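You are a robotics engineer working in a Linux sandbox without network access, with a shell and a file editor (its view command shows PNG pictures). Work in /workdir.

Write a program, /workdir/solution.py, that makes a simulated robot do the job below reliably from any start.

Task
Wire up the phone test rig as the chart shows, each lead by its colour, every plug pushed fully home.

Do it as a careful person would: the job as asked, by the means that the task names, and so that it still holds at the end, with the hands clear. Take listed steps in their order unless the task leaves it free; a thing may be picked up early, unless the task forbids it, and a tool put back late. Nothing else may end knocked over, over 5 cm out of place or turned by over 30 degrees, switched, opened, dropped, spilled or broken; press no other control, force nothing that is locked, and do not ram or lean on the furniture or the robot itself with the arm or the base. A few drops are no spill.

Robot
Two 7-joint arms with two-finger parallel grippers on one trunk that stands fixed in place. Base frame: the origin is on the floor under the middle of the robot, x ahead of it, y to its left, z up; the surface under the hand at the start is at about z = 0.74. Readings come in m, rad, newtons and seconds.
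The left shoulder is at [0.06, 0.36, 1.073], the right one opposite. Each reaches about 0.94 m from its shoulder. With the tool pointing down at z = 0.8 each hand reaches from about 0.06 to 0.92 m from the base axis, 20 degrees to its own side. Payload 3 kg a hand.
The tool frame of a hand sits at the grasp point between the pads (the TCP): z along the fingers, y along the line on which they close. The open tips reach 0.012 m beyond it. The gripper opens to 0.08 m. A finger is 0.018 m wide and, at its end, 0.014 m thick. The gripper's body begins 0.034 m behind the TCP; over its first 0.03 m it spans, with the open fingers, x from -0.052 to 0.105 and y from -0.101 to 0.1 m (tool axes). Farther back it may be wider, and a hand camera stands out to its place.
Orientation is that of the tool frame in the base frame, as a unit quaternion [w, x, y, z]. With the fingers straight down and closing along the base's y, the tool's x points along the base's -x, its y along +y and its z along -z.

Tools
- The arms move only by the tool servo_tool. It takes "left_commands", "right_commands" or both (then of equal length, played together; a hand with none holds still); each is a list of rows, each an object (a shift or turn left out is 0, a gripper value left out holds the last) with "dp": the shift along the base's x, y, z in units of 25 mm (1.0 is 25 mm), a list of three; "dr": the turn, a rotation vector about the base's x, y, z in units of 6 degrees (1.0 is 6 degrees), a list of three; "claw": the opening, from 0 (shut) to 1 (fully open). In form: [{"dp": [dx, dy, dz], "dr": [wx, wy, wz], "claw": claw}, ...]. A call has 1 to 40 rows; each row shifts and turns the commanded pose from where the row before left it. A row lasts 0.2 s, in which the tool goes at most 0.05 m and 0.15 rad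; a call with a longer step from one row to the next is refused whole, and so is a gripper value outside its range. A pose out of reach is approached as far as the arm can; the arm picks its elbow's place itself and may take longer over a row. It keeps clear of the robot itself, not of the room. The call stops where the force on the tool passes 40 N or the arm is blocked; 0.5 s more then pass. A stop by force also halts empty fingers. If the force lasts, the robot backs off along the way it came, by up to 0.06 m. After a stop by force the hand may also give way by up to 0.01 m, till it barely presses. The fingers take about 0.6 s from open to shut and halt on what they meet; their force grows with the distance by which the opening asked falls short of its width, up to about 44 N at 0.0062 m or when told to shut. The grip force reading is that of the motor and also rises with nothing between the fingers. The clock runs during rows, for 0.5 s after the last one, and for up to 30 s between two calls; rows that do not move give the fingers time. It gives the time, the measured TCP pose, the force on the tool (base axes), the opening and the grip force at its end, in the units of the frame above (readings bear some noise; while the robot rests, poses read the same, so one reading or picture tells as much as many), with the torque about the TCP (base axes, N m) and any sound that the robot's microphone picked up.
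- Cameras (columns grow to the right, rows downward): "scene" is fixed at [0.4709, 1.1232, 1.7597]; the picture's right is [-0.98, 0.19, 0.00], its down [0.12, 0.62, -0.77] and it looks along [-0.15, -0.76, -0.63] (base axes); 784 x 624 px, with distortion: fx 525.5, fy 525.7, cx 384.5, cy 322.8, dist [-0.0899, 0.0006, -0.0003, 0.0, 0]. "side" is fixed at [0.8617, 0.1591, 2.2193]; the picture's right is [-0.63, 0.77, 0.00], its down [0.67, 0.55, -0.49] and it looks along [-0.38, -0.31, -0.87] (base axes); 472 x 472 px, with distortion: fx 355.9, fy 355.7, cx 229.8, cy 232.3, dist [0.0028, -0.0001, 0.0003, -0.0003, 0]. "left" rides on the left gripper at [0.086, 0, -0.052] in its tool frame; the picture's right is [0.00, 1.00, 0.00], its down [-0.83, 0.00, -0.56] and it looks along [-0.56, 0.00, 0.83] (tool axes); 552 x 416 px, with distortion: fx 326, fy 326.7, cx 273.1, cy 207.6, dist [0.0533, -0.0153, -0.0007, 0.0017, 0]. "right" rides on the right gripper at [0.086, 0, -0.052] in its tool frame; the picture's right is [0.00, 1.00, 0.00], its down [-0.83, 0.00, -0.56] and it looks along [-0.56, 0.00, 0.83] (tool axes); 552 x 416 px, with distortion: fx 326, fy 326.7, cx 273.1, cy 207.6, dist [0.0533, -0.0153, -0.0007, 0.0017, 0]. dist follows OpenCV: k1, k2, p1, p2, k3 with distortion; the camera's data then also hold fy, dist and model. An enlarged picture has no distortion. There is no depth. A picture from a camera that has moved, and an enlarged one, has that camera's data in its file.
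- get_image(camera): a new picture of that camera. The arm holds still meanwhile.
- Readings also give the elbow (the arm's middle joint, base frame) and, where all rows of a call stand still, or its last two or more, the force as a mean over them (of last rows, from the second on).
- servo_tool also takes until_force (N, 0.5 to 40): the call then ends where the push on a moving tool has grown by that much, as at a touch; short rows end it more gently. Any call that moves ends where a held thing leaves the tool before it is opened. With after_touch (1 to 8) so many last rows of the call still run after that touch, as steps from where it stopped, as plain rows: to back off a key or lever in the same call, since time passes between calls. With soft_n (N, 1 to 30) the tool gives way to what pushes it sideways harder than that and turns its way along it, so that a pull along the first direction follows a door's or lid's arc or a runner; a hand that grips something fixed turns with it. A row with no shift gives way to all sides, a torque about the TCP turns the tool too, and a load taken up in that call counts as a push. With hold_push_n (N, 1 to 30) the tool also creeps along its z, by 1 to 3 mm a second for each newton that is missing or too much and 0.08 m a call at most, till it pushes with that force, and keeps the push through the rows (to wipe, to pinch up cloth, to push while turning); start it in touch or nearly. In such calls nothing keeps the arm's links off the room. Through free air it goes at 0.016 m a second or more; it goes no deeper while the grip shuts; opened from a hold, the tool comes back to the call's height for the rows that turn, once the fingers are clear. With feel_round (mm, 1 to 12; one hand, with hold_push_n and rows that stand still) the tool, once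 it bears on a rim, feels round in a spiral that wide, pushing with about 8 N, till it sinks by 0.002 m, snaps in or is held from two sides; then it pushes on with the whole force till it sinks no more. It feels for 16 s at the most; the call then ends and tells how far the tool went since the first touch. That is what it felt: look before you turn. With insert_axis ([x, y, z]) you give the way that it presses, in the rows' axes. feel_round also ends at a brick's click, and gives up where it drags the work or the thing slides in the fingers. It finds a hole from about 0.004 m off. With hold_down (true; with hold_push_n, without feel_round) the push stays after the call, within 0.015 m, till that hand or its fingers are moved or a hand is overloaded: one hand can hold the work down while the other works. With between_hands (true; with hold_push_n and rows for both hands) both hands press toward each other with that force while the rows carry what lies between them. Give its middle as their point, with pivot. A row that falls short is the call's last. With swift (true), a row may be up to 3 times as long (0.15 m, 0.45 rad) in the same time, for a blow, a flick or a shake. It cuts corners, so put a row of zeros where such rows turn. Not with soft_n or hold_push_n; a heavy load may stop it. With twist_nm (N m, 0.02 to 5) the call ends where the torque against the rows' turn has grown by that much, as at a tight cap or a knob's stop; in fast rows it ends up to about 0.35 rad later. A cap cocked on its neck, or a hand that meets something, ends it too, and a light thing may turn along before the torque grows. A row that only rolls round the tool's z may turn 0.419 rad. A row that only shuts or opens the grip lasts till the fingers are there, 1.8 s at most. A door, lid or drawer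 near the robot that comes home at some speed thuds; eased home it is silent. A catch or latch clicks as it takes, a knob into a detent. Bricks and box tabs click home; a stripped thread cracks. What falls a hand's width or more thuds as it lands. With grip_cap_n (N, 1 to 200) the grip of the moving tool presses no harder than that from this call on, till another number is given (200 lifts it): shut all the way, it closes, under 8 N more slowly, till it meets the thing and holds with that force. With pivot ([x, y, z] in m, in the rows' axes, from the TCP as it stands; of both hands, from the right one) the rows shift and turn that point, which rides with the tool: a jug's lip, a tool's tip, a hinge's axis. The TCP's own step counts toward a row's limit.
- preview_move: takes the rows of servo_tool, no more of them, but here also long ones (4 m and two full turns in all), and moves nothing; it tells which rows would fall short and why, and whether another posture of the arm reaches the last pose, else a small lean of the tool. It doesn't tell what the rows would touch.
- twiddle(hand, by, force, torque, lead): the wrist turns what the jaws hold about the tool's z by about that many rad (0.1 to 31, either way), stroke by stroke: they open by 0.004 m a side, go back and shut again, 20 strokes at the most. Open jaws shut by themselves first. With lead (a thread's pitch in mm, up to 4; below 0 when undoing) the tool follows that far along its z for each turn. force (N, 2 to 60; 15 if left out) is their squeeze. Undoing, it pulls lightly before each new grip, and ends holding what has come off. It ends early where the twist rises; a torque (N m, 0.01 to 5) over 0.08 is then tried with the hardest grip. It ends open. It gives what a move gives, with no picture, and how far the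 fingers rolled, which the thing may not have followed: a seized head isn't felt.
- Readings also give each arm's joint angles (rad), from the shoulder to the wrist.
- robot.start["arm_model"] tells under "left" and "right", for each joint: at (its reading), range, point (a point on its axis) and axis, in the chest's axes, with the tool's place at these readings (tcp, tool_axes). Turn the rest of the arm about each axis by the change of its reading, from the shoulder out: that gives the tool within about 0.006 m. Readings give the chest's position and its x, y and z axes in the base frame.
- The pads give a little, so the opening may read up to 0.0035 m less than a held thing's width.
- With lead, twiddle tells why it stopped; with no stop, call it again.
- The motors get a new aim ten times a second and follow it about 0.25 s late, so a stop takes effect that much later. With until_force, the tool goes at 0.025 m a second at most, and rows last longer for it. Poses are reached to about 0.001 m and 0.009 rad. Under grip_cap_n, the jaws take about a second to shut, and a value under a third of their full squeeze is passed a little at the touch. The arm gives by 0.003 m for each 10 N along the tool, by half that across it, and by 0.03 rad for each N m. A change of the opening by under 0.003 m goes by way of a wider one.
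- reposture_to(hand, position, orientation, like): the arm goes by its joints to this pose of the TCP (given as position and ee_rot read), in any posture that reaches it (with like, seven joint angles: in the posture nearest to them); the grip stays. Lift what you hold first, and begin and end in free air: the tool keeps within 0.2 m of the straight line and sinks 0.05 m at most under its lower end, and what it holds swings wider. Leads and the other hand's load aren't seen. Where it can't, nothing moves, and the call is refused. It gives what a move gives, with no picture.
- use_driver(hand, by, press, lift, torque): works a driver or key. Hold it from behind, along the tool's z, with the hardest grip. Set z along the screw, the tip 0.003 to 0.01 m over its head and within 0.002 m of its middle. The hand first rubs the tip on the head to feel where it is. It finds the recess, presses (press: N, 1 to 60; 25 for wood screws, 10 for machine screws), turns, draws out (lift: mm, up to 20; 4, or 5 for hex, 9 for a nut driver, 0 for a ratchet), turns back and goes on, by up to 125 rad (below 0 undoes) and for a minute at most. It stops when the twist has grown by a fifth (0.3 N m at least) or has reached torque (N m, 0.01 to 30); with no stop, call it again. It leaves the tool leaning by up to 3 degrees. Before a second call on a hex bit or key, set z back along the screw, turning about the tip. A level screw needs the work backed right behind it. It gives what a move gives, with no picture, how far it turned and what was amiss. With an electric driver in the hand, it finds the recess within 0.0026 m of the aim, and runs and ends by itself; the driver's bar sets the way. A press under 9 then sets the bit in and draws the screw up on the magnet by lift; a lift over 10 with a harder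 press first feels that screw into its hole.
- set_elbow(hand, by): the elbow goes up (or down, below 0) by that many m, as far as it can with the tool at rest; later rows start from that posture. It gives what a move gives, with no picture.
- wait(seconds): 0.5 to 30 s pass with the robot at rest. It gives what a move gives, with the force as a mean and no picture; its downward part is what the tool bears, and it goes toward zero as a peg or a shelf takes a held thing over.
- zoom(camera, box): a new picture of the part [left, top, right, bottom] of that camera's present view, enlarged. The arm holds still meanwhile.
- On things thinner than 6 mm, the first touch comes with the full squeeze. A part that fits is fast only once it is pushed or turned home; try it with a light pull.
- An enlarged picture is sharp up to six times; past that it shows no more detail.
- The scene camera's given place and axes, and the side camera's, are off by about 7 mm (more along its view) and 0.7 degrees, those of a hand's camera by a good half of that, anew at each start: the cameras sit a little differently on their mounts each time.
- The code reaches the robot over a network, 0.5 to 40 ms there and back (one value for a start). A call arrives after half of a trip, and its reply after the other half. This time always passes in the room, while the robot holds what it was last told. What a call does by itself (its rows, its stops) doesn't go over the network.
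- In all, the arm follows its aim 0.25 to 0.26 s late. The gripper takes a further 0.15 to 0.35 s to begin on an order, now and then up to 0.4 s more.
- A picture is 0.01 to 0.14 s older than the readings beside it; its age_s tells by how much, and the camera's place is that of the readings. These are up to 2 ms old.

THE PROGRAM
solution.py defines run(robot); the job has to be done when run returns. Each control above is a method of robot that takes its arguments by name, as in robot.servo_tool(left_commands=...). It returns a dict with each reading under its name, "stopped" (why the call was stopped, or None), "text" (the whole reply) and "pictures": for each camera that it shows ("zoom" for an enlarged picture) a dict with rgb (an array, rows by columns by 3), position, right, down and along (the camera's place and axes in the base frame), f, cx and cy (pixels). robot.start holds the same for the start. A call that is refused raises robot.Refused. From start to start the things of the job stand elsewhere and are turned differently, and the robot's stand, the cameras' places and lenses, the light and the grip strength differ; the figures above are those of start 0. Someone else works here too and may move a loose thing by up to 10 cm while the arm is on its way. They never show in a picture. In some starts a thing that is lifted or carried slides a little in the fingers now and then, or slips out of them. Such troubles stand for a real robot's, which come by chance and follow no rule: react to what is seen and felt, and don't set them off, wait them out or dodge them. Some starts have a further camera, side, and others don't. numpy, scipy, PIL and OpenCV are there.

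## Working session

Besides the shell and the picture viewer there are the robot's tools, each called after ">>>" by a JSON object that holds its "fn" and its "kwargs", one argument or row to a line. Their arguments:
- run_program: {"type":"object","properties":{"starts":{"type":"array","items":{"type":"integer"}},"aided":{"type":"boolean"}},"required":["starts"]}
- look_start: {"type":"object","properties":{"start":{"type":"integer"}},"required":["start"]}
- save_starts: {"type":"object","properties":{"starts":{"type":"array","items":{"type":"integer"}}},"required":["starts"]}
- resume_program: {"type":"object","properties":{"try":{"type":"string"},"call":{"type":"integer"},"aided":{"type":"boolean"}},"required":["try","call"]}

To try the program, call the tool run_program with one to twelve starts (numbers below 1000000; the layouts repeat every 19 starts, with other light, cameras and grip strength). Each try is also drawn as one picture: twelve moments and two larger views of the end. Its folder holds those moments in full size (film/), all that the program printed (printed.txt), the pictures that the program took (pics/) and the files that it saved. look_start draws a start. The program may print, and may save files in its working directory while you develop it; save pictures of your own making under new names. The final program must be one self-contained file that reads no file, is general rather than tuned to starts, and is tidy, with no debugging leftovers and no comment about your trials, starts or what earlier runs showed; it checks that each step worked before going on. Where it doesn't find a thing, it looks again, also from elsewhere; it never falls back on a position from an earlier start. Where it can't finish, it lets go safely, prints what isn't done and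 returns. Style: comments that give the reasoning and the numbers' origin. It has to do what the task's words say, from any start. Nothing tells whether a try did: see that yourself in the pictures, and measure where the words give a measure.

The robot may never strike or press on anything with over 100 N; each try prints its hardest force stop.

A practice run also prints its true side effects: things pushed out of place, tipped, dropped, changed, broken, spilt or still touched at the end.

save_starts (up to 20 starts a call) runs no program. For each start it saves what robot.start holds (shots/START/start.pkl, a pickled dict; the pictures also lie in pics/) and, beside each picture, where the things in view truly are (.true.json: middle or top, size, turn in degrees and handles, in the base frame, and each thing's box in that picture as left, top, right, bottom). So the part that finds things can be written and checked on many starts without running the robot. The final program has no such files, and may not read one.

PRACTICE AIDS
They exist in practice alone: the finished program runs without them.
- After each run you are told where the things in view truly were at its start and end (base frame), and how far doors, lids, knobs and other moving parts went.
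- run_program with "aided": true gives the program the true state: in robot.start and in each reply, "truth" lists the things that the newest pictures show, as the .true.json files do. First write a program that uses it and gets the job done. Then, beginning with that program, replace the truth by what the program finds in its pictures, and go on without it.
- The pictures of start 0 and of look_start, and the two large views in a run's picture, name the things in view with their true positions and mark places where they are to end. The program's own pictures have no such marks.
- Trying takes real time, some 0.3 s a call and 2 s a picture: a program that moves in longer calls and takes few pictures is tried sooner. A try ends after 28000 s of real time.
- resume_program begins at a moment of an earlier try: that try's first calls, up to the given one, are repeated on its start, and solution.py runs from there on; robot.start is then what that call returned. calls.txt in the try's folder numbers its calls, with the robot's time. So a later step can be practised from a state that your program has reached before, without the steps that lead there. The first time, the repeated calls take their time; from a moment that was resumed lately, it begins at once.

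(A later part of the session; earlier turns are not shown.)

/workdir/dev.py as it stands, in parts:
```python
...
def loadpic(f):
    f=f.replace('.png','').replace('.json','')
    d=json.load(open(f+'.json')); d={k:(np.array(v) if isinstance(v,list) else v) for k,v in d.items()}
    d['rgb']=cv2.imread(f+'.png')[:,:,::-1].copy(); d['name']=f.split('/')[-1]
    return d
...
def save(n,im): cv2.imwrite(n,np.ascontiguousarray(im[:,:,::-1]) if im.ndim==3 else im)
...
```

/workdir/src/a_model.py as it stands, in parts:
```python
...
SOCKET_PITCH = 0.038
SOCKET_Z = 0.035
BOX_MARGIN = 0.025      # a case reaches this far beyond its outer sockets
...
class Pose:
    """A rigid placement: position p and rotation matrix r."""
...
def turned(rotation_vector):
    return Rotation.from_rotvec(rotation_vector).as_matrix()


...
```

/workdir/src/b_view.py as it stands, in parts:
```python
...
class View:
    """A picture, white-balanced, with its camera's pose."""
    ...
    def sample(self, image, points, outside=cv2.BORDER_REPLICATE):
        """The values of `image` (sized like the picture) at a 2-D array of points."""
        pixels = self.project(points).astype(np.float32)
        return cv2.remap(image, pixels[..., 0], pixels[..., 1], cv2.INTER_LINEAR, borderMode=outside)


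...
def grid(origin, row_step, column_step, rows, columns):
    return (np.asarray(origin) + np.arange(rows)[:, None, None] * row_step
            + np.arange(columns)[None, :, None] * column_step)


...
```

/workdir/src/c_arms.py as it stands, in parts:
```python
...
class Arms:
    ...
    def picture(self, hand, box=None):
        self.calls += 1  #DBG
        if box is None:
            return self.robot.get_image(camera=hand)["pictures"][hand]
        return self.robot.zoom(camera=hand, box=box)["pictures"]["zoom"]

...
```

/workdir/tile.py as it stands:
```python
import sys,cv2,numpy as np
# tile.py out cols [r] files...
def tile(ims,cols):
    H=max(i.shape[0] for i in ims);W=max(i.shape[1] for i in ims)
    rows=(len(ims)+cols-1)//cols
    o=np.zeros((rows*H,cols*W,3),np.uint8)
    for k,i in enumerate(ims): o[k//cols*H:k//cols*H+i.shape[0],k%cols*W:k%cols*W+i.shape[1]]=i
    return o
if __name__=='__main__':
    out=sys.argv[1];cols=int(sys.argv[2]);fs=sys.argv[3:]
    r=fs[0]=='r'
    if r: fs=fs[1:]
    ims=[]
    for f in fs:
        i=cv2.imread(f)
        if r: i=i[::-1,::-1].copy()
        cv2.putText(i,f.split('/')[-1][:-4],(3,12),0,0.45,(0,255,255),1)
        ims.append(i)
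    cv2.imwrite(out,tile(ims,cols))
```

>>> {"fn": "run_program", "kwargs": {
  "starts": [1,3,4,7,8,11]
}}

```text
start 1: the program ran to its end; ended at 27 s after 24 calls; force stops 0; side effects: none; picture: runs/008_start1/film.png
truly, at the start (base frame, m): black test lead middle [0.568, 0.457, 0.742]; black plug middle [0.686, 0.497, 0.745], turned -81.0 degrees; black plug middle [0.693, 0.455, 0.745], turned -81.0 degrees; red test lead middle [0.501, 0.352, 0.742]; red plug middle [0.623, 0.375, 0.745], turned -89.0 degrees; red plug middle [0.624, 0.333, 0.745], turned -89.0 degrees; yellow test lead middle [0.553, 0.225, 0.743]; yellow plug middle [0.657, 0.295, 0.745], turned -67.0 degrees; yellow plug middle [0.676, 0.25, 0.745], turned -68.0 degrees; green test lead middle [0.545, 0.258, 0.745]; green plug middle [0.643, 0.181, 0.746], turned 56.0 degrees; green plug middle [0.614, 0.164, 0.745], turned 30.0 degrees; blue test lead middle [0.542, 0.005, 0.743]; blue plug middle [0.642, 0.075, 0.746], turned -64.0 degrees; blue plug middle [0.661, 0.038, 0.746], turned -64.0 degrees; pink test lead middle [0.552, -0.041, 0.743]
truly, at the end (base frame, m): black test lead middle [0.568, 0.457, 0.742]; black plug middle [0.686, 0.497, 0.745], turned -81.0 degrees; black plug middle [0.693, 0.455, 0.745], turned -81.0 degrees; red test lead middle [0.501, 0.352, 0.742]; red plug middle [0.623, 0.375, 0.745], turned -89.0 degrees; red plug middle [0.624, 0.333, 0.745], turned -89.0 degrees; yellow test lead middle [0.553, 0.225, 0.743]; yellow plug middle [0.657, 0.295, 0.745], turned -67.0 degrees; yellow plug middle [0.676, 0.25, 0.745], turned -68.0 degrees; green test lead middle [0.545, 0.258, 0.745]; green plug middle [0.643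, 0.181, 0.746], turned 56.0 degrees; green plug middle [0.614, 0.164, 0.745], turned 30.0 degrees; blue test lead middle [0.542, 0.005, 0.743]; blue plug middle [0.642, 0.075, 0.746], turned -64.0 degrees; blue plug middle [0.661, 0.038, 0.746], turned -64.0 degrees; pink test lead middle [0.552, -0.041, 0.743]

start 3: the program ran to its end; ended at 30 s after 24 calls; force stops 0; side effects: none; picture: runs/008_start3/film.png
truly, at the start (base frame, m): black test lead middle [0.344, 0.182, 0.742]; black plug middle [0.466, 0.202, 0.745], turned -90.0 degrees; black plug middle [0.466, 0.16, 0.745], turned -90.0 degrees; red test lead middle [0.484, 0.297, 0.742]; red plug middle [0.602, 0.256, 0.745], turned -119.0 degrees; red plug middle [0.581, 0.219, 0.745], turned -119.0 degrees; yellow test lead middle [0.431, 0.078, 0.742]; yellow plug middle [0.547, 0.127, 0.745], turned -76.0 degrees; yellow plug middle [0.554, 0.086, 0.745], turned -77.0 degrees; green test lead middle [0.42, 0.01, 0.742]; green plug middle [0.54, 0.038, 0.745], turned -86.0 degrees; green plug middle [0.545, -0.004, 0.745], turned -91.0 degrees; blue test lead middle [0.502, -0.13, 0.746]; blue plug middle [0.607, -0.068, 0.746], turned -72.0 degrees; blue plug middle [0.62, -0.108, 0.746], turned -72.0 degrees; pink test lead middle [0.414, -0.115, 0.742]
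truly, at the end (base frame, m): black test lead middle [0.344, 0.182, 0.742]; black plug middle [0.466, 0.202, 0.745], turned -90.0 degrees; black plug middle [0.466, 0.16, 0.745], turned -90.0 degrees; red test lead middle [0.484, 0.297, 0.742]; red plug middle [0.602, 0.256, 0.745], turned -119.0 degrees; red plug middle [0.581, 0.219, 0.745], turned -119.0 degrees; yellow test lead middle [0.431, 0.078, 0.742]; yellow plug middle [0.547, 0.127, 0.745], turned -76.0 degrees; yellow plug middle [0.554, 0.086, 0.745], turned -77.0 degrees; green test lead middle [0.42, 0.01, 0.742]; green plug middle [0.54, 0.038, 0.745], turned -86.0 degrees; green plug middle [0.545, -0.004, 0.745], turned -91.0 degrees; blue test lead middle [0.502, -0.13, 0.746]; blue plug middle [0.607, -0.068, 0.746], turned -72.0 degrees; blue plug middle [0.62, -0.108, 0.746], turned -72.0 degrees; pink test lead middle [0.414, -0.115, 0.742]

start 4: the program ran to its end; ended at 28 s after 24 calls; force stops 0; side effects: none; picture: runs/008_start4/film.png
truly, at the start (base frame, m): black test lead middle [0.334, 0.281, 0.742]; black plug middle [0.455, 0.251, 0.745], turned -114.0 degrees; black plug middle [0.438, 0.213, 0.745], turned -114.0 degrees; red test lead middle [0.435, 0.181, 0.742]; red plug middle [0.561, 0.175, 0.745], turned -108.0 degrees; red plug middle [0.548, 0.135, 0.745], turned -108.0 degrees; yellow test lead middle [0.292, -0.074, 0.741]; yellow plug middle [0.414, -0.045, 0.745], turned -87.0 degrees; yellow plug middle [0.416, -0.087, 0.745], turned -87.0 degrees; green test lead middle [0.449, 0.059, 0.742]; green plug middle [0.571, 0.085, 0.745], turned -88.0 degrees; green plug middle [0.573, 0.043, 0.745], turned -88.0 degrees; blue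 test lead middle [0.402, -0.157, 0.742]; blue plug middle [0.52, -0.129, 0.746], turned -83.0 degrees; blue plug middle [0.525, -0.17, 0.746], turned -84.0 degrees; pink test lead middle [0.41, -0.224, 0.742]
truly, at the end (base frame, m): black test lead middle [0.334, 0.281, 0.742]; black plug middle [0.455, 0.251, 0.745], turned -114.0 degrees; black plug middle [0.438, 0.213, 0.745], turned -114.0 degrees; red test lead middle [0.435, 0.181, 0.742]; red plug middle [0.561, 0.175, 0.745], turned -108.0 degrees; red plug middle [0.548, 0.135, 0.745], turned -108.0 degrees; yellow test lead middle [0.292, -0.074, 0.741]; yellow plug middle [0.414, -0.045, 0.745], turned -87.0 degrees; yellow plug middle [0.416, -0.087, 0.745], turned -87.0 degrees; green test lead middle [0.449, 0.059, 0.742]; green plug middle [0.571, 0.085, 0.745], turned -88.0 degrees; green plug middle [0.573, 0.043, 0.745], turned -88.0 degrees; blue test lead middle [0.402, -0.157, 0.742]; blue plug middle [0.52, -0.129, 0.746], turned -83.0 degrees; blue plug middle [0.525, -0.17, 0.746], turned -84.0 degrees; pink test lead middle [0.41, -0.224, 0.742]

start 7: the program ran to its end; ended at 28 s after 24 calls; force stops 0; side effects: none; picture: runs/008_start7/film.png
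truly, at the start (base frame, m): black test lead middle [0.445, 0.458, 0.742]; black plug middle [0.569, 0.453, 0.745], turned -102.0 degrees; black plug middle [0.56, 0.412, 0.745], turned -102.0 degrees; red test lead middle [0.369, 0.283, 0.742]; red plug middle [0.491, 0.304, 0.745], turned -90.0 degrees; red plug middle [0.491, 0.262, 0.745], turned -90.0 degrees; yellow test lead middle [0.499, 0.286, 0.744]; yellow plug middle [0.615, 0.326, 0.745], turned -81.0 degrees; yellow plug middle [0.622, 0.285, 0.745], turned -81.0 degrees; green test lead middle [0.472, 0.171, 0.742]; green plug middle [0.587, 0.217, 0.745], turned -78.0 degrees; green plug middle [0.596, 0.176, 0.745], turned -78.0 degrees; blue test lead middle [0.5, 0.076, 0.742]; blue plug middle [0.622, 0.097, 0.746], turned -90.0 degrees; blue plug middle [0.621, 0.055, 0.746], turned -90.0 degrees; pink test lead middle [0.424, -0.023, 0.743]
truly, at the end (base frame, m): black test lead middle [0.445, 0.458, 0.742]; black plug middle [0.569, 0.453, 0.745], turned -102.0 degrees; black plug middle [0.56, 0.412, 0.745], turned -102.0 degrees; red test lead middle [0.369, 0.283, 0.742]; red plug middle [0.491, 0.304, 0.745], turned -90.0 degrees; red plug middle [0.491, 0.262, 0.745], turned -90.0 degrees; yellow test lead middle [0.499, 0.286, 0.744]; yellow plug middle [0.615, 0.326, 0.745], turned -81.0 degrees; yellow plug middle [0.622, 0.285, 0.745], turned -81.0 degrees; green test lead middle [0.472, 0.171, 0.742]; green plug middle [0.587, 0.217, 0.745], turned -78.0 degrees; green plug middle [0.596, 0.176, 0.745], turned -78.0 degrees; blue test lead middle [0.5, 0.076, 0.742]; blue plug middle [0.622, 0.097, 0.746], turned -90.0 degrees; blue plug middle [0.621, 0.055, 0.746],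 turned -90.0 degrees; pink test lead middle [0.424, -0.023, 0.743]

start 8: the program ran to its end; ended at 28 s after 24 calls; force stops 0; side effects: none; picture: runs/008_start8/film.png
truly, at the start (base frame, m): black test lead middle [0.359, 0.308, 0.742]; black plug middle [0.448, 0.394, 0.745], turned -55.0 degrees; black plug middle [0.472, 0.36, 0.745], turned -55.0 degrees; red test lead middle [0.464, 0.34, 0.746]; red plug middle [0.585, 0.329, 0.745], turned -102.0 degrees; red plug middle [0.577, 0.288, 0.745], turned -102.0 degrees; yellow test lead middle [0.439, 0.189, 0.742]; yellow plug middle [0.558, 0.226, 0.745], turned -83.0 degrees; yellow plug middle [0.563, 0.184, 0.745], turned -83.0 degrees; green test lead middle [0.493, 0.069, 0.742]; green plug middle [0.607, 0.12, 0.745], turned -76.0 degrees; green plug middle [0.617, 0.079, 0.745], turned -76.0 degrees; blue test lead middle [0.426, -0.017, 0.742]; blue plug middle [0.534, 0.041, 0.746], turned -72.0 degrees; blue plug middle [0.547, 0.001, 0.746], turned -72.0 degrees; pink test lead middle [0.423, -0.118, 0.743]
truly, at the end (base frame, m): black test lead middle [0.359, 0.308, 0.742]; black plug middle [0.448, 0.394, 0.745], turned -55.0 degrees; black plug middle [0.472, 0.36, 0.745], turned -55.0 degrees; red test lead middle [0.464, 0.34, 0.746]; red plug middle [0.585, 0.329, 0.745], turned -102.0 degrees; red plug middle [0.577, 0.288, 0.745], turned -102.0 degrees; yellow test lead middle [0.439, 0.189, 0.742]; yellow plug middle [0.558, 0.226, 0.745], turned -83.0 degrees; yellow plug middle [0.563, 0.184, 0.745], turned -83.0 degrees; green test lead middle [0.493, 0.069, 0.742]; green plug middle [0.607, 0.12, 0.745], turned -76.0 degrees; green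 plug middle [0.617, 0.079, 0.745], turned -76.0 degrees; blue test lead middle [0.426, -0.017, 0.742]; blue plug middle [0.534, 0.041, 0.746], turned -72.0 degrees; blue plug middle [0.547, 0.001, 0.746], turned -72.0 degrees; pink test lead middle [0.423, -0.118, 0.743]

start 11: the program ran to its end; ended at 28 s after 24 calls; force stops 0; side effects: none; picture: runs/008_start11/film.png
truly, at the start (base frame, m): black test lead middle [0.449, 0.3, 0.742]; black plug middle [0.575, 0.302, 0.745], turned -95.0 degrees; black plug middle [0.566, 0.274, 0.745], turned -91.0 degrees; red test lead middle [0.44, 0.252, 0.755]; red plug middle [0.552, 0.203, 0.745], turned -172.0 degrees; red plug middle [0.538, 0.18, 0.745], turned -29.0 degrees; yellow test lead middle [0.476, 0.086, 0.742]; yellow plug middle [0.596, 0.119, 0.745], turned -85.0 degrees; yellow plug middle [0.6, 0.077, 0.745], turned -85.0 degrees; green test lead middle [0.483, 0.014, 0.742]; green plug middle [0.606, 0.035, 0.745], turned -90.0 degrees; green plug middle [0.606, -0.007, 0.745], turned -90.0 degrees; blue test lead middle [0.537, -0.119, 0.742]; blue plug middle [0.649, -0.067, 0.746], turned -75.0 degrees; blue plug middle [0.659, -0.108, 0.746], turned -75.0 degrees; pink test lead middle [0.512, -0.236, 0.746]
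truly, at the end (base frame, m): black test lead middle [0.449, 0.3, 0.742]; black plug middle [0.566, 0.274, 0.745], turned -91.0 degrees; red test lead middle [0.44, 0.252, 0.755]; red plug middle [0.552, 0.203, 0.745], turned -172.0 degrees; red plug middle [0.538, 0.18, 0.745], turned -29.0 degrees; yellow test lead middle [0.476, 0.086, 0.742]; yellow plug middle [0.596, 0.119, 0.745], turned -85.0 degrees; yellow plug middle [0.6, 0.077, 0.745], turned -85.0 degrees; green test lead middle [0.483, 0.014, 0.742]; green plug middle [0.606, 0.035, 0.745], turned -90.0 degrees; green plug middle [0.606, -0.007, 0.745], turned -90.0 degrees; blue test lead middle [0.537, -0.119, 0.742]; blue plug middle [0.649, -0.067, 0.746], turned -75.0 degrees; blue plug middle [0.659, -0.108, 0.746], turned -75.0 degrees; pink test lead middle [0.512, -0.236, 0.746]; pink plug middle [0.621, -0.18, 0.745], turned -74.0 degrees
```

```bash
cd /workdir; ls runs; grep -h "FRAME\|calib" runs/*/log.txt | cut -c1-250
```

```text
002_start0
003_start0
004_start0
005_start0
006_start0
007_start0
008_start1
008_start11
008_start3
008_start4
008_start7
008_start8
calib [9, 6, 6, 6, 6, 5, 4, 2, 7, 5] 0.1832 [-1.5289, 3.4994, 1.5359, 0.4379, 2.4258, 1.0034, 6.7018, 2.6527, 8.2583, -2.5708, 2.6659, -2.5872, 0.492, -2.4551, 0.4016, -4.2261]
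calib [9, 6, 6, 6, 6, 5, 4, 3, 7, 4] 0.1043 [-1.429, 3.5484, 1.2839, -0.3966, 2.4371, 1.1417, 6.8817, 4.0774, 8.4779, -3.3179, 3.4178, -2.9874, 1.0094, -2.2911, -2.7383, -4.1391]
calib [9, 6, 6, 6, 6, 4, 4, 2, 7, 4] 0.0907 [-1.4649, 3.4756, 1.3623, -0.4391, 2.3599, 1.1914, 6.8632, 4.1133, 8.5507, -3.3368, 3.5343, -2.8724, 0.9941, -2.0529, -3.6399, -3.9588]
FRAME [0.7625, 0.4435, 0.7414] -0.0004 0.0907
calib [9, 6, 6, 6, 6, 5, 5, 4, 5, 4] 0.1638 [3.4257, -2.2097, 0.4476, -0.8406, 0.1584, -1.7745, -5.7105, -3.8385, -0.4147, -2.727, 1.7792, 1.4857, -2.4498, 0.5382, 2.4431, 0.1611]
calib [9, 6, 6, 6, 6, 6, 4, 4, 6, 4] 0.123 [3.4596, -2.1352, 0.84, -0.7041, 0.2117, -2.2885, -6.028, -7.5085, -0.1317, -1.3569, 1.7462, 1.6809, -2.7677, -0.3011, 3.2254, 0.0957]
calib [9, 6, 6, 6, 6, 5, 4, 4, 6, 5] 0.1372 [3.356, -2.2297, 0.6831, -0.3884, 0.1378, -2.4307, -5.9316, -7.5411, -0.1672, -1.5463, 1.7318, 2.4179, -2.7183, 3.6232, 2.8889, 0.9309]
FRAME [0.7134, 0.2938, 0.7407] -0.0004 0.1372
calib [8, 6, 6, 6, 6, 6, 6, 6, 7, 5] 0.2197 [-4.5936, -2.0688, 1.2925, -1.2625, 2.708, 3.2733, 2.5629, 3.0084, 0.752, -7.8498, -0.8273, -0.6335, 3.2135, -0.8406, 1.2623, 5.1927]
calib [8, 6, 6, 6, 6, 7, 6, 6, 6, 5] 0.1249 [-4.262, -1.7363, 0.6145, -2.3196, 3.0556, 4.3242, 3.0865, 8.3373, 0.6876, -5.0051, -0.3493, -1.4353, 3.7074, -1.5057, 0.5276, 4.4081]
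calib [8, 6, 6, 6, 5, 7, 6, 6, 6, 5] 0.1071 [-4.328, -1.7513, 0.5188, -2.2054, 3.0546, 4.3514, 3.2675, 8.9468, 0.7094, -4.7501, -0.2142, -1.518, 3.7925, -1.5942, -0.0363, 4.2708]
FRAME [0.6637, 0.2942, 0.7405] -0.0022 0.1071
calib [9, 6, 6, 6, 6, 8, 6, 6, 7, 6] 0.1852 [-1.4341, -4.0787, 1.3802, 0.0005, 0.6351, 0.2363, -6.8529, 6.8363, -0.0646, 3.1568, -2.7374, 1.2114, 3.6373, -1.1373, 3.0721, -3.4594]
calib [9, 6, 6, 6, 6, 8, 6, 6, 6, 5] 0.1375 [-1.4725, -4.0397, 1.3241, -0.2256, 0.7878, -0.5322, -6.8991, 3.4114, -0.1936, 4.9313, -2.7401, 1.0229, 3.6981, -1.3663, 3.3164, -3.6038]
calib [9, 6, 6, 6, 6, 8, 6, 6, 6, 5] 0.1228 [-1.4176, -4.0202, 1.2321, -0.4425, 0.8549, -0.5274, -6.9471, 3.2878, -0.1572, 5.5091, -2.7073, 0.9752, 3.7693, -1.0501, 3.3458, -3.4043]
FRAME [0.6126, 0.244, 0.7412] -0.0004 0.1228
calib [9, 6, 6, 6, 6, 5, 4, 3, 7, 4] 0.3188 [-5.3043, -1.2265, 0.3275, 1.7214, 3.1104, -3.738, -3.0426, -0.0124, 1.906, 2.8838, 3.0119, -0.7635, 0.1718, 4.0173, -2.0038, 0.5012]
calib [9, 6, 6, 6, 6, 5, 4, 3, 7, 4] 0.183 [-5.1004, -1.1863, 0.556, 0.9012, 3.1685, -3.6586, -3.3943, -0.628, 2.1861, 3.7251, 3.119, -0.9395, 0.0882, 3.9244, -2.658, 1.7269]
calib [9, 6, 6, 6, 6, 4, 4, 3, 7, 4] 0.1918 [-4.9526, -1.073, 0.8052, 0.5687, 3.1716, -3.6487, -3.7461, -1.484, 2.7101, 4.3314, 3.2538, -0.9949, -0.0414, 3.1527, -2.6921, 1.7279]
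FRAME [0.663, 0.4449, 0.7408] 0.0006 0.1918
calib [9, 6, 6, 6, 6, 10, 6, 6, 7, 7] 0.155 [1.0093, 0.7818, 0.6429, -0.0262, 2.2611, -0.7566, -2.5363, 0.0125, 6.6958, 3.3461, 2.3585, 2.1099, 2.3001, -1.866, 0.8271, 4.2363]
calib [9, 6, 6, 6, 6, 10, 6, 6, 7, 6] 0.1411 [1.0417, 0.9775, 0.9978, -0.2018, 2.4886, -0.5514, -2.8122, -0.3697, 6.4109, 3.485, 2.4943, 1.9355, 2.0701, -3.1494, 0.9851, 4.7253]
calib [9, 6, 6, 6, 6, 10, 6, 6, 7, 6] 0.1083 [1.0477, 1.1041, 1.063, -0.3752, 2.5352, -0.4325, -2.8836, -0.1954, 6.5492, 3.5328, 2.5815, 1.8474, 2.0067, -3.4263, 1.0268, 4.8753]
FRAME [0.663, 0.3931, 0.7411] -0.0004 0.1083
```

```bash
cd /workdir; ls runs/008_start1/pics | tr '\n' ' '; grep VIEW runs/008_start1/log.txt | cut -c1-60;  grep " \. " runs/008_start1/log.txt | cut -c1-200; for s in 1 11; do python3 tile.py v/a$s.png 3 runs/008_start$s/pics/01[789]_*t.png runs/008_start$s/pics/02*.png; done; ls runs/008_start1/pics/01[6-9]* runs/008_start1/pics/02*
```

```text
000_left.json 000_left.png 000_right.json 000_right.png 000_scene.json 000_scene.png 000_side.json 000_side.png 002_left.json 002_left.png 003_right.json 003_right.png 005_left.json 005_left.png 006_right.json 006_right.png 009_left.json 009_left.png 010_right.json 010_right.png 012_left.json 012_left.png 013_right.json 013_right.png 015_left.json 015_left.png 016_right.json 016_right.png 019_left.json 019_left.png 020_right.json 020_right.png 022_left.json 022_left.png 023_right.json 023_right.png 025_zoom.json 025_zoom.png 026_zoom.json 026_zoom.png VIEW 017_left left [-0.053587, -0.002954, 0.25453, 2.049981,
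VIEW 018_right right [-0.046937, -0.503545, 0.258369, 2.0384
VIEW 020_left left [-0.052687, -0.25328, 0.254246, 2.043872,
VIEW 021_right right [-0.048229, -0.75364, 0.258958, 2.04041
VIEW 023_zoom left [-0.123053, -0.003078, 0.164064, 2.038914
VIEW 024_zoom right [-0.117603, -0.58337, 0.167657, 2.040769
   . 1 2.9 l [-0.1966, -0.1295, 0.2233] e [-0.6, 0.5, -0.5] F [-0.2, 0.5, -0.5] w 0.0799 q [0.1, -0.1, 0.0, 2.6, -0.1, 0.2, 0.2]  
   . 1 2.9 r [-0.1955, -0.6199, 0.2234] e [0.5, 0.1, -0.4] F [-0.2, 0.3, 0.2] w 0.0799 q [0.3, 0.0, 0.1, 2.5, -0.4, 0.3, 0.7]  
   . 4 4.8 l [-0.0634, -0.1743, 0.1456] e [0.0, 0.1, -0.6] F [-0.2, 0.0, 0.6] w 0.0799 q [0.2, 0.5, -0.1, 2.0, -0.4, 0.5, 1.2]  
   . 4 4.8 r [-0.063, -0.6642, 0.1462] e [0.4, 0.2, -0.0] F [-0.3, -0.9, 0.1] w 0.0799 q [-0.1, 0.5, 0.3, 2.0, -0.0, 0.3, -0.5]  
   . 7 7.1 l [-0.0372, -0.13, 0.1349] e [0.7, -0.0, 0.9] F [-0.2, -0.7, -0.6] w 0.0799 q [-0.1, 0.7, 0.2, 1.6, -0.1, 1.1, 0.1]  
   . 7 7.1 r [-0.038, -0.6203, 0.1344] e [-0.1, -0.3, 0.4] F [-0.9, -0.1, -0.9] w 0.0799 q [0.2, 0.7, 0.1, 1.5, -0.0, 1.1, 0.3]  
   . 10 8.9 l [-0.0761, -0.1306, 0.1355] e [0.5, -0.6, 0.4] F [-0.3, 0.3, 0.2] w 0.0799 q [-0.0, 0.4, 0.1, 2.2, -0.3, 0.1, 0.4]  
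   . 10 8.9 r [-0.0776, -0.6199, 0.1353] e [-1.0, 0.1, 0.2] F [-0.4, -0.8, 1.0] w 0.0799 q [0.4, 0.5, -0.1, 2.1, -0.3, 0.2, 0.6]  
   . 13 10.8 l [-0.0638, -0.0854, 0.1457] e [-0.4, 0.2, -0.5] F [-0.1, 0.7, -0.1] w 0.0799 q [-0.6, 0.5, 0.6, 2.1, -0.2, 0.4, -0.5]  
   . 13 10.8 r [-0.0635, -0.5749, 0.1467] e [-0.1, 0.7, 0.5] F [0.6, 0.2, 0.1] w 0.0799 q [0.7, 0.6, -0.3, 1.8, -0.2, 0.6, 1.2]  
   . 16 22.6 l [-0.1198, -0.0004, 0.187] e [-0.2, -0.4, -0.5] F [-0.2, 0.2, 0.3] w 0.0799 q [-1.1, 0.4, 0.9, 2.2, -0.6, 0.5, -2.9]  
   . 16 22.6 r [-0.1186, -0.5003, 0.1878] e [1.0, -0.3, 0.3] F [-0.2, -0.0, -0.2] w 0.0799 q [0.2, 0.4, 0.4, 2.0, -0.5, 0.6, -2.3]  
   . 19 24.8 l [-0.1185, -0.2507, 0.1869] e [1.1, -0.7, -0.6] F [-0.4, -0.6, 0.4] w 0.0799 q [-0.5, 0.4, 0.8, 2.1, -0.7, 0.5, -2.3]  
   . 19 24.8 r [-0.1195, -0.7498, 0.1884] e [0.1, 0.2, 0.9] F [1.2, -0.3, 0.3] w 0.0799 q [-0.3, 0.2, 0.4, 2.3, -0.3, 0.4, -2.8]  
   . 22 27.2 l [-0.1894, -0.0003, 0.0973] e [0.2, -0.3, -0.2] F [-0.5, -1.3, -0.1] w 0.0799 q [-1.0, 0.4, 0.7, 2.4, -0.9, 0.2, -2.7]  
   . 22 27.2 r [-0.1892, -0.5798, 0.0971] e [0.4, 0.2, -0.4] F [-0.6, 0.2, -0.4] w 0.0799 q [0.2, 0.4, 0.2, 2.3, -0.6, 0.3, -2.2]  
runs/008_start1/pics/016_right.json
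runs/008_start1/pics/016_right.png
runs/008_start1/pics/019_left.json
runs/008_start1/pics/019_left.png
runs/008_start1/pics/020_right.json
runs/008_start1/pics/020_right.png
runs/008_start1/pics/022_left.json
runs/008_start1/pics/022_left.png
runs/008_start1/pics/023_right.json
runs/008_start1/pics/023_right.png
runs/008_start1/pics/025_zoom.json
runs/008_start1/pics/025_zoom.png
runs/008_start1/pics/026_zoom.json
runs/008_start1/pics/026_zoom.png
```

```bash
cd /workdir; df -h . | tail -1; sed -i 's/^SOCKET_Z = 0.035/SOCKET_Z = 0.036/' src/a_model.py
cat > off.py <<'EOF'
# offline helpers
import glob,json,re,sys
for f in sorted(glob.glob('/workdir/src/[a-z]_*.py')): exec(compile(open(f).read(),f,'exec'))
def log(*a): print(*[np.round(v,4).tolist() if isinstance(v,(np.ndarray,float)) else v for v in a])
from dev import loadpic,save
from tile import tile
def pv(v): return Pose(v[:3],turned(v[3:6]))
def views(run):
    run=glob.glob(f'/workdir/runs/{run}')[0]
    L=[l for l in open(run+'/log.txt') if l.startswith(('VIEW','SHOT'))]
    fs=[f for f in sorted(glob.glob(run+'/pics/*.png'),key=lambda f:int(f.split('/')[-1].split('_')[0])) if not f.split('/')[-1].startswith('000')]
    if not any(l.startswith('SHOT') for l in L): fs=fs[10:]
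    out=[]
    for l,f in zip(L,fs):
        if l.startswith('SHOT'): continue
        a,b=[np.array(json.loads(x)) for x in re.findall(r'\[.*?\]',l)[:2]]
        out.append(Lazy(f,l.split()[2],a,b,l))
    return out
class Lazy:
    def __init__(s,f,hand,a,b,l): s.f,s.hand,s.a,s.b,s.l=f,hand,a,b,l; s.name=f.split('/')[-1][:-4]; s.tag=l.strip().split(']')[-1].strip()
    def get(s):
        v=View(loadpic(s.f),pv(s.a),s.a[6:9]); v.name=s.name; v.hand=s.hand; v.other=pv(s.b[:6]); v.tool=pv(s.b[6:]); return v
def u8(x): return np.clip(x,0,255).astype(np.uint8)
EOF
cat > t2.py <<'EOF'
from off import *
for s in (1,11,8):
    vs=[v.get() for v in views(f'008_start{s}')]
    save(f'v/a{s}.png',tile([v.picture['rgb'] for v in vs[:4]]+[cv2.resize(v.picture['rgb'],(552,416)) for v in vs[4:]],3))
    print(vs[4].rgb.shape)
EOF
python3 t2.py
```

```text
/dev/vda        252G  1.6G   80G   2% /
(417, 552, 3)
(417, 552, 3)
(417, 552, 3)
```

View /workdir/v/a11.png

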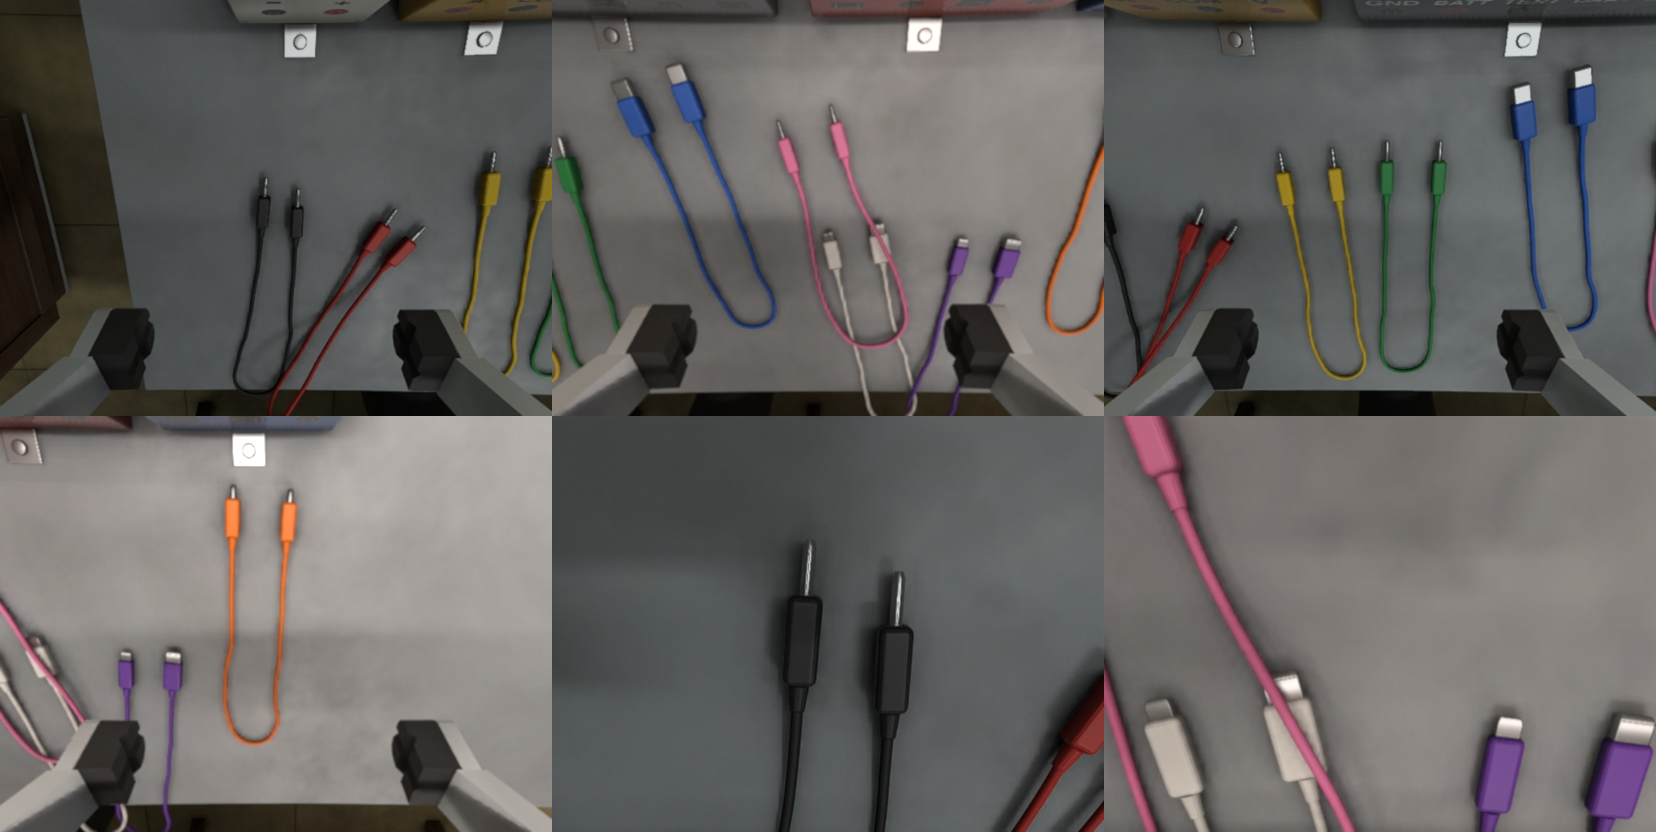

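View /workdir/v/a1.png

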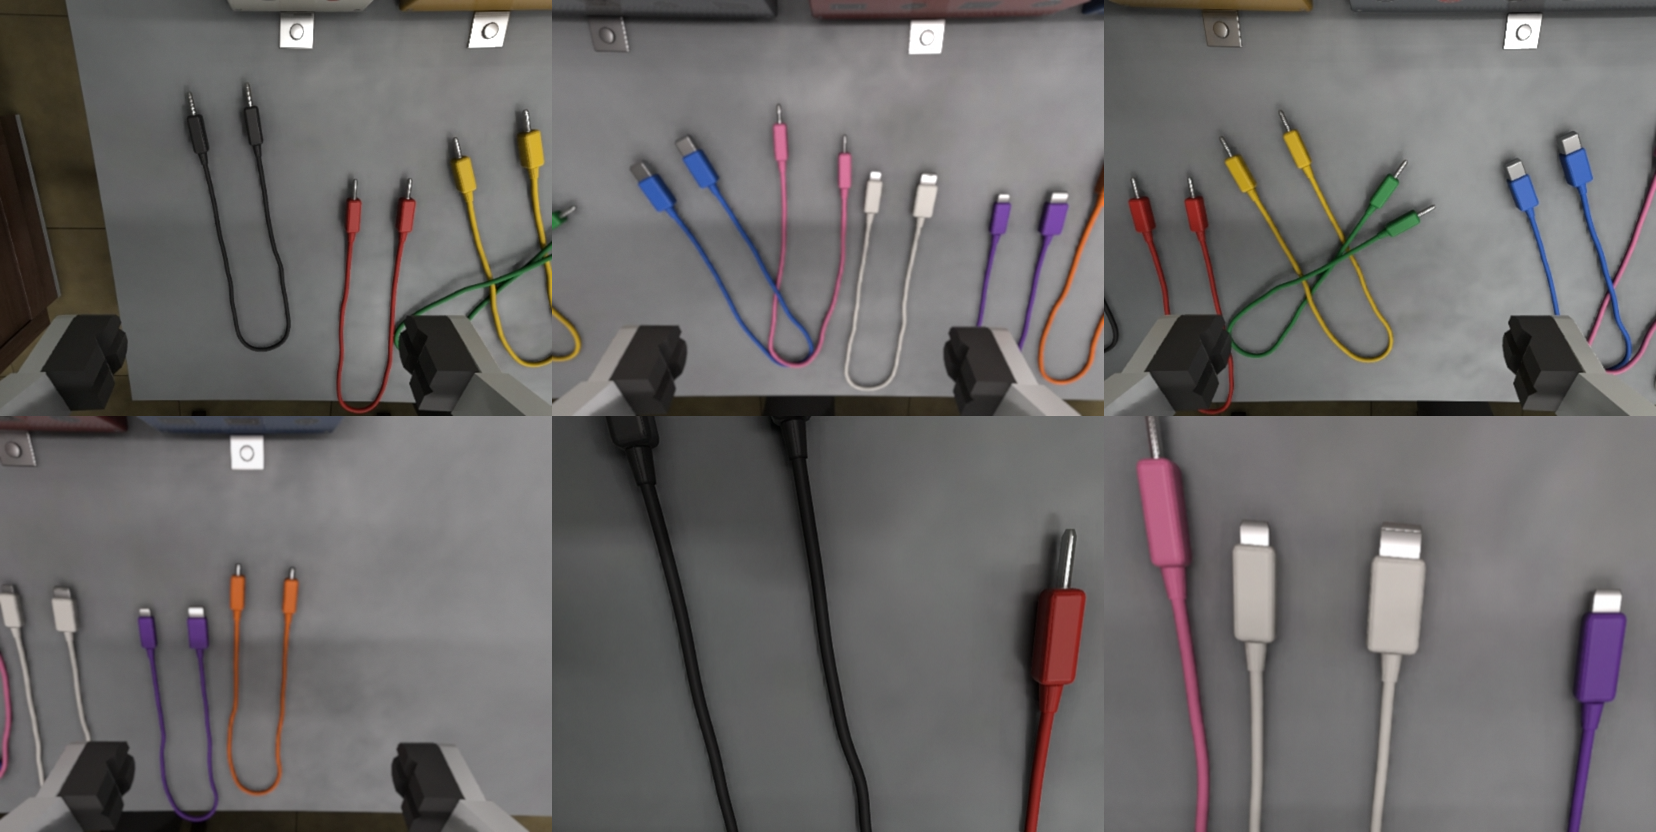

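```bash
cd /workdir; cat > t3.py <<'EOF'
from off import *
ims=[]
for s in (1,3,4,7,8,11):
    vs=[v.get() for v in views(f'008_start{s}')]
    for k in (1,3,5):
        v=vs[k]; G=grid([0.0,-0.45,0.005],-0.001*X,-0.001*Y,330,270)
        ims.append(u8(v.sample(v.rgb,G,cv2.BORDER_CONSTANT)))
save('v/a.png',tile(ims,6))
EOF
python3 t3.py
```

```text
(no output)
```

View /workdir/v/a.png

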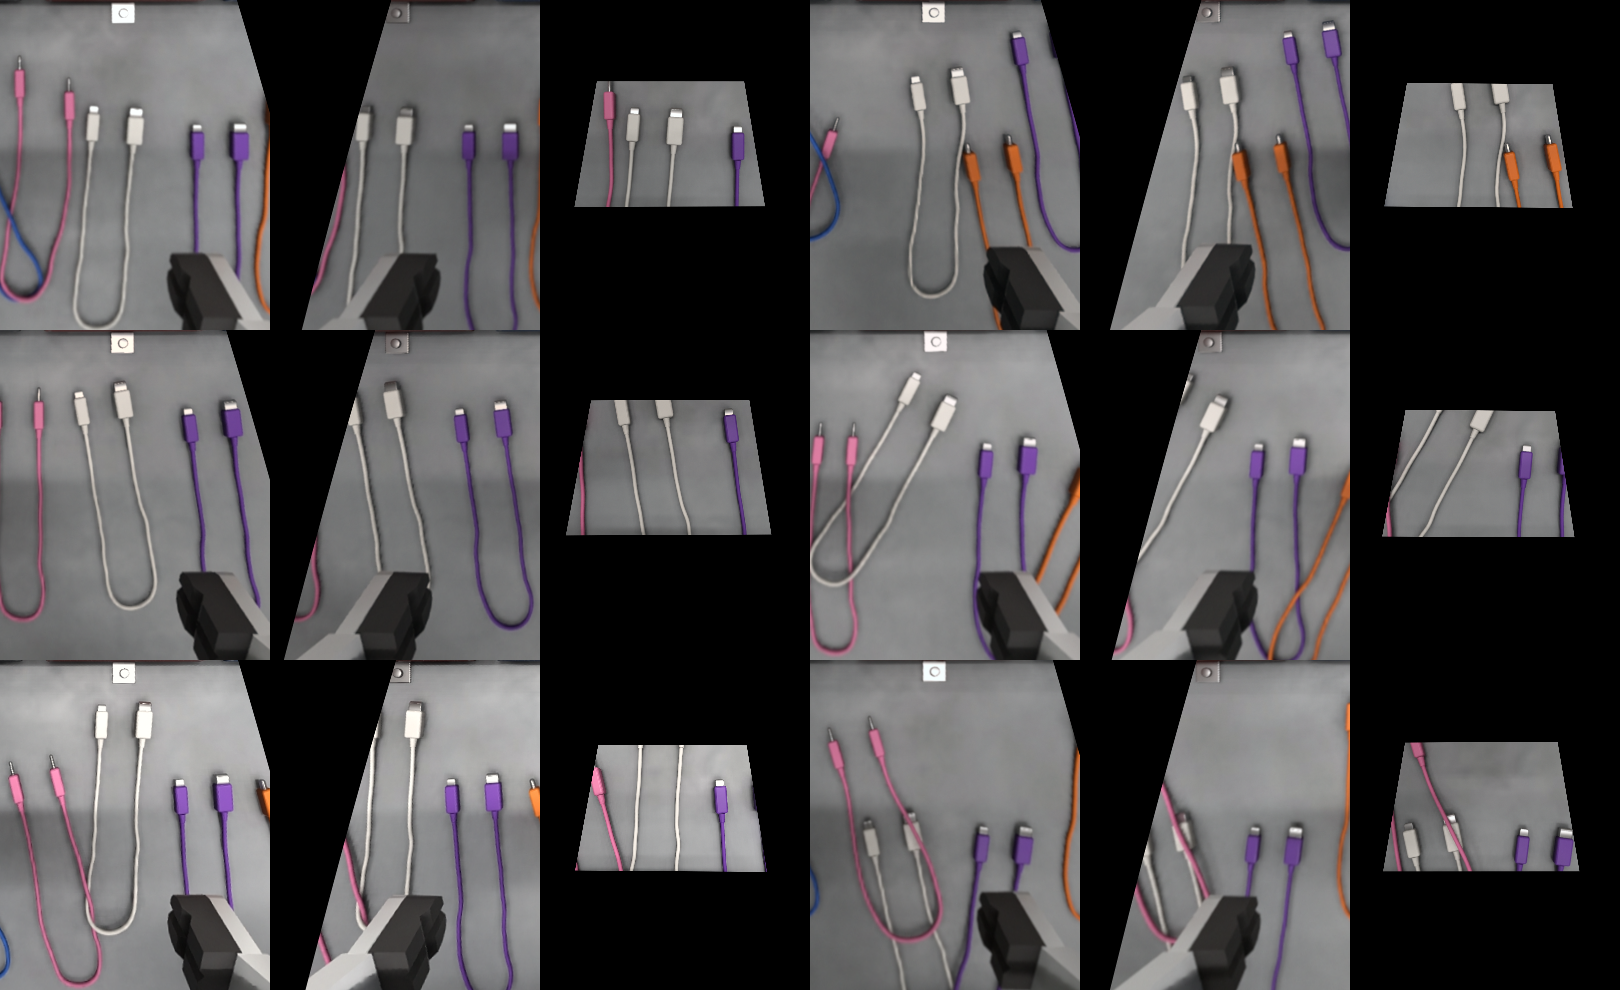

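```bash
cd /workdir; python3 tile.py v/a.png 3 r runs/003_start0/pics/0{06_left,07_zoom,11_left,12_zoom,13_zoom}.png
```

```text
(no output)
```

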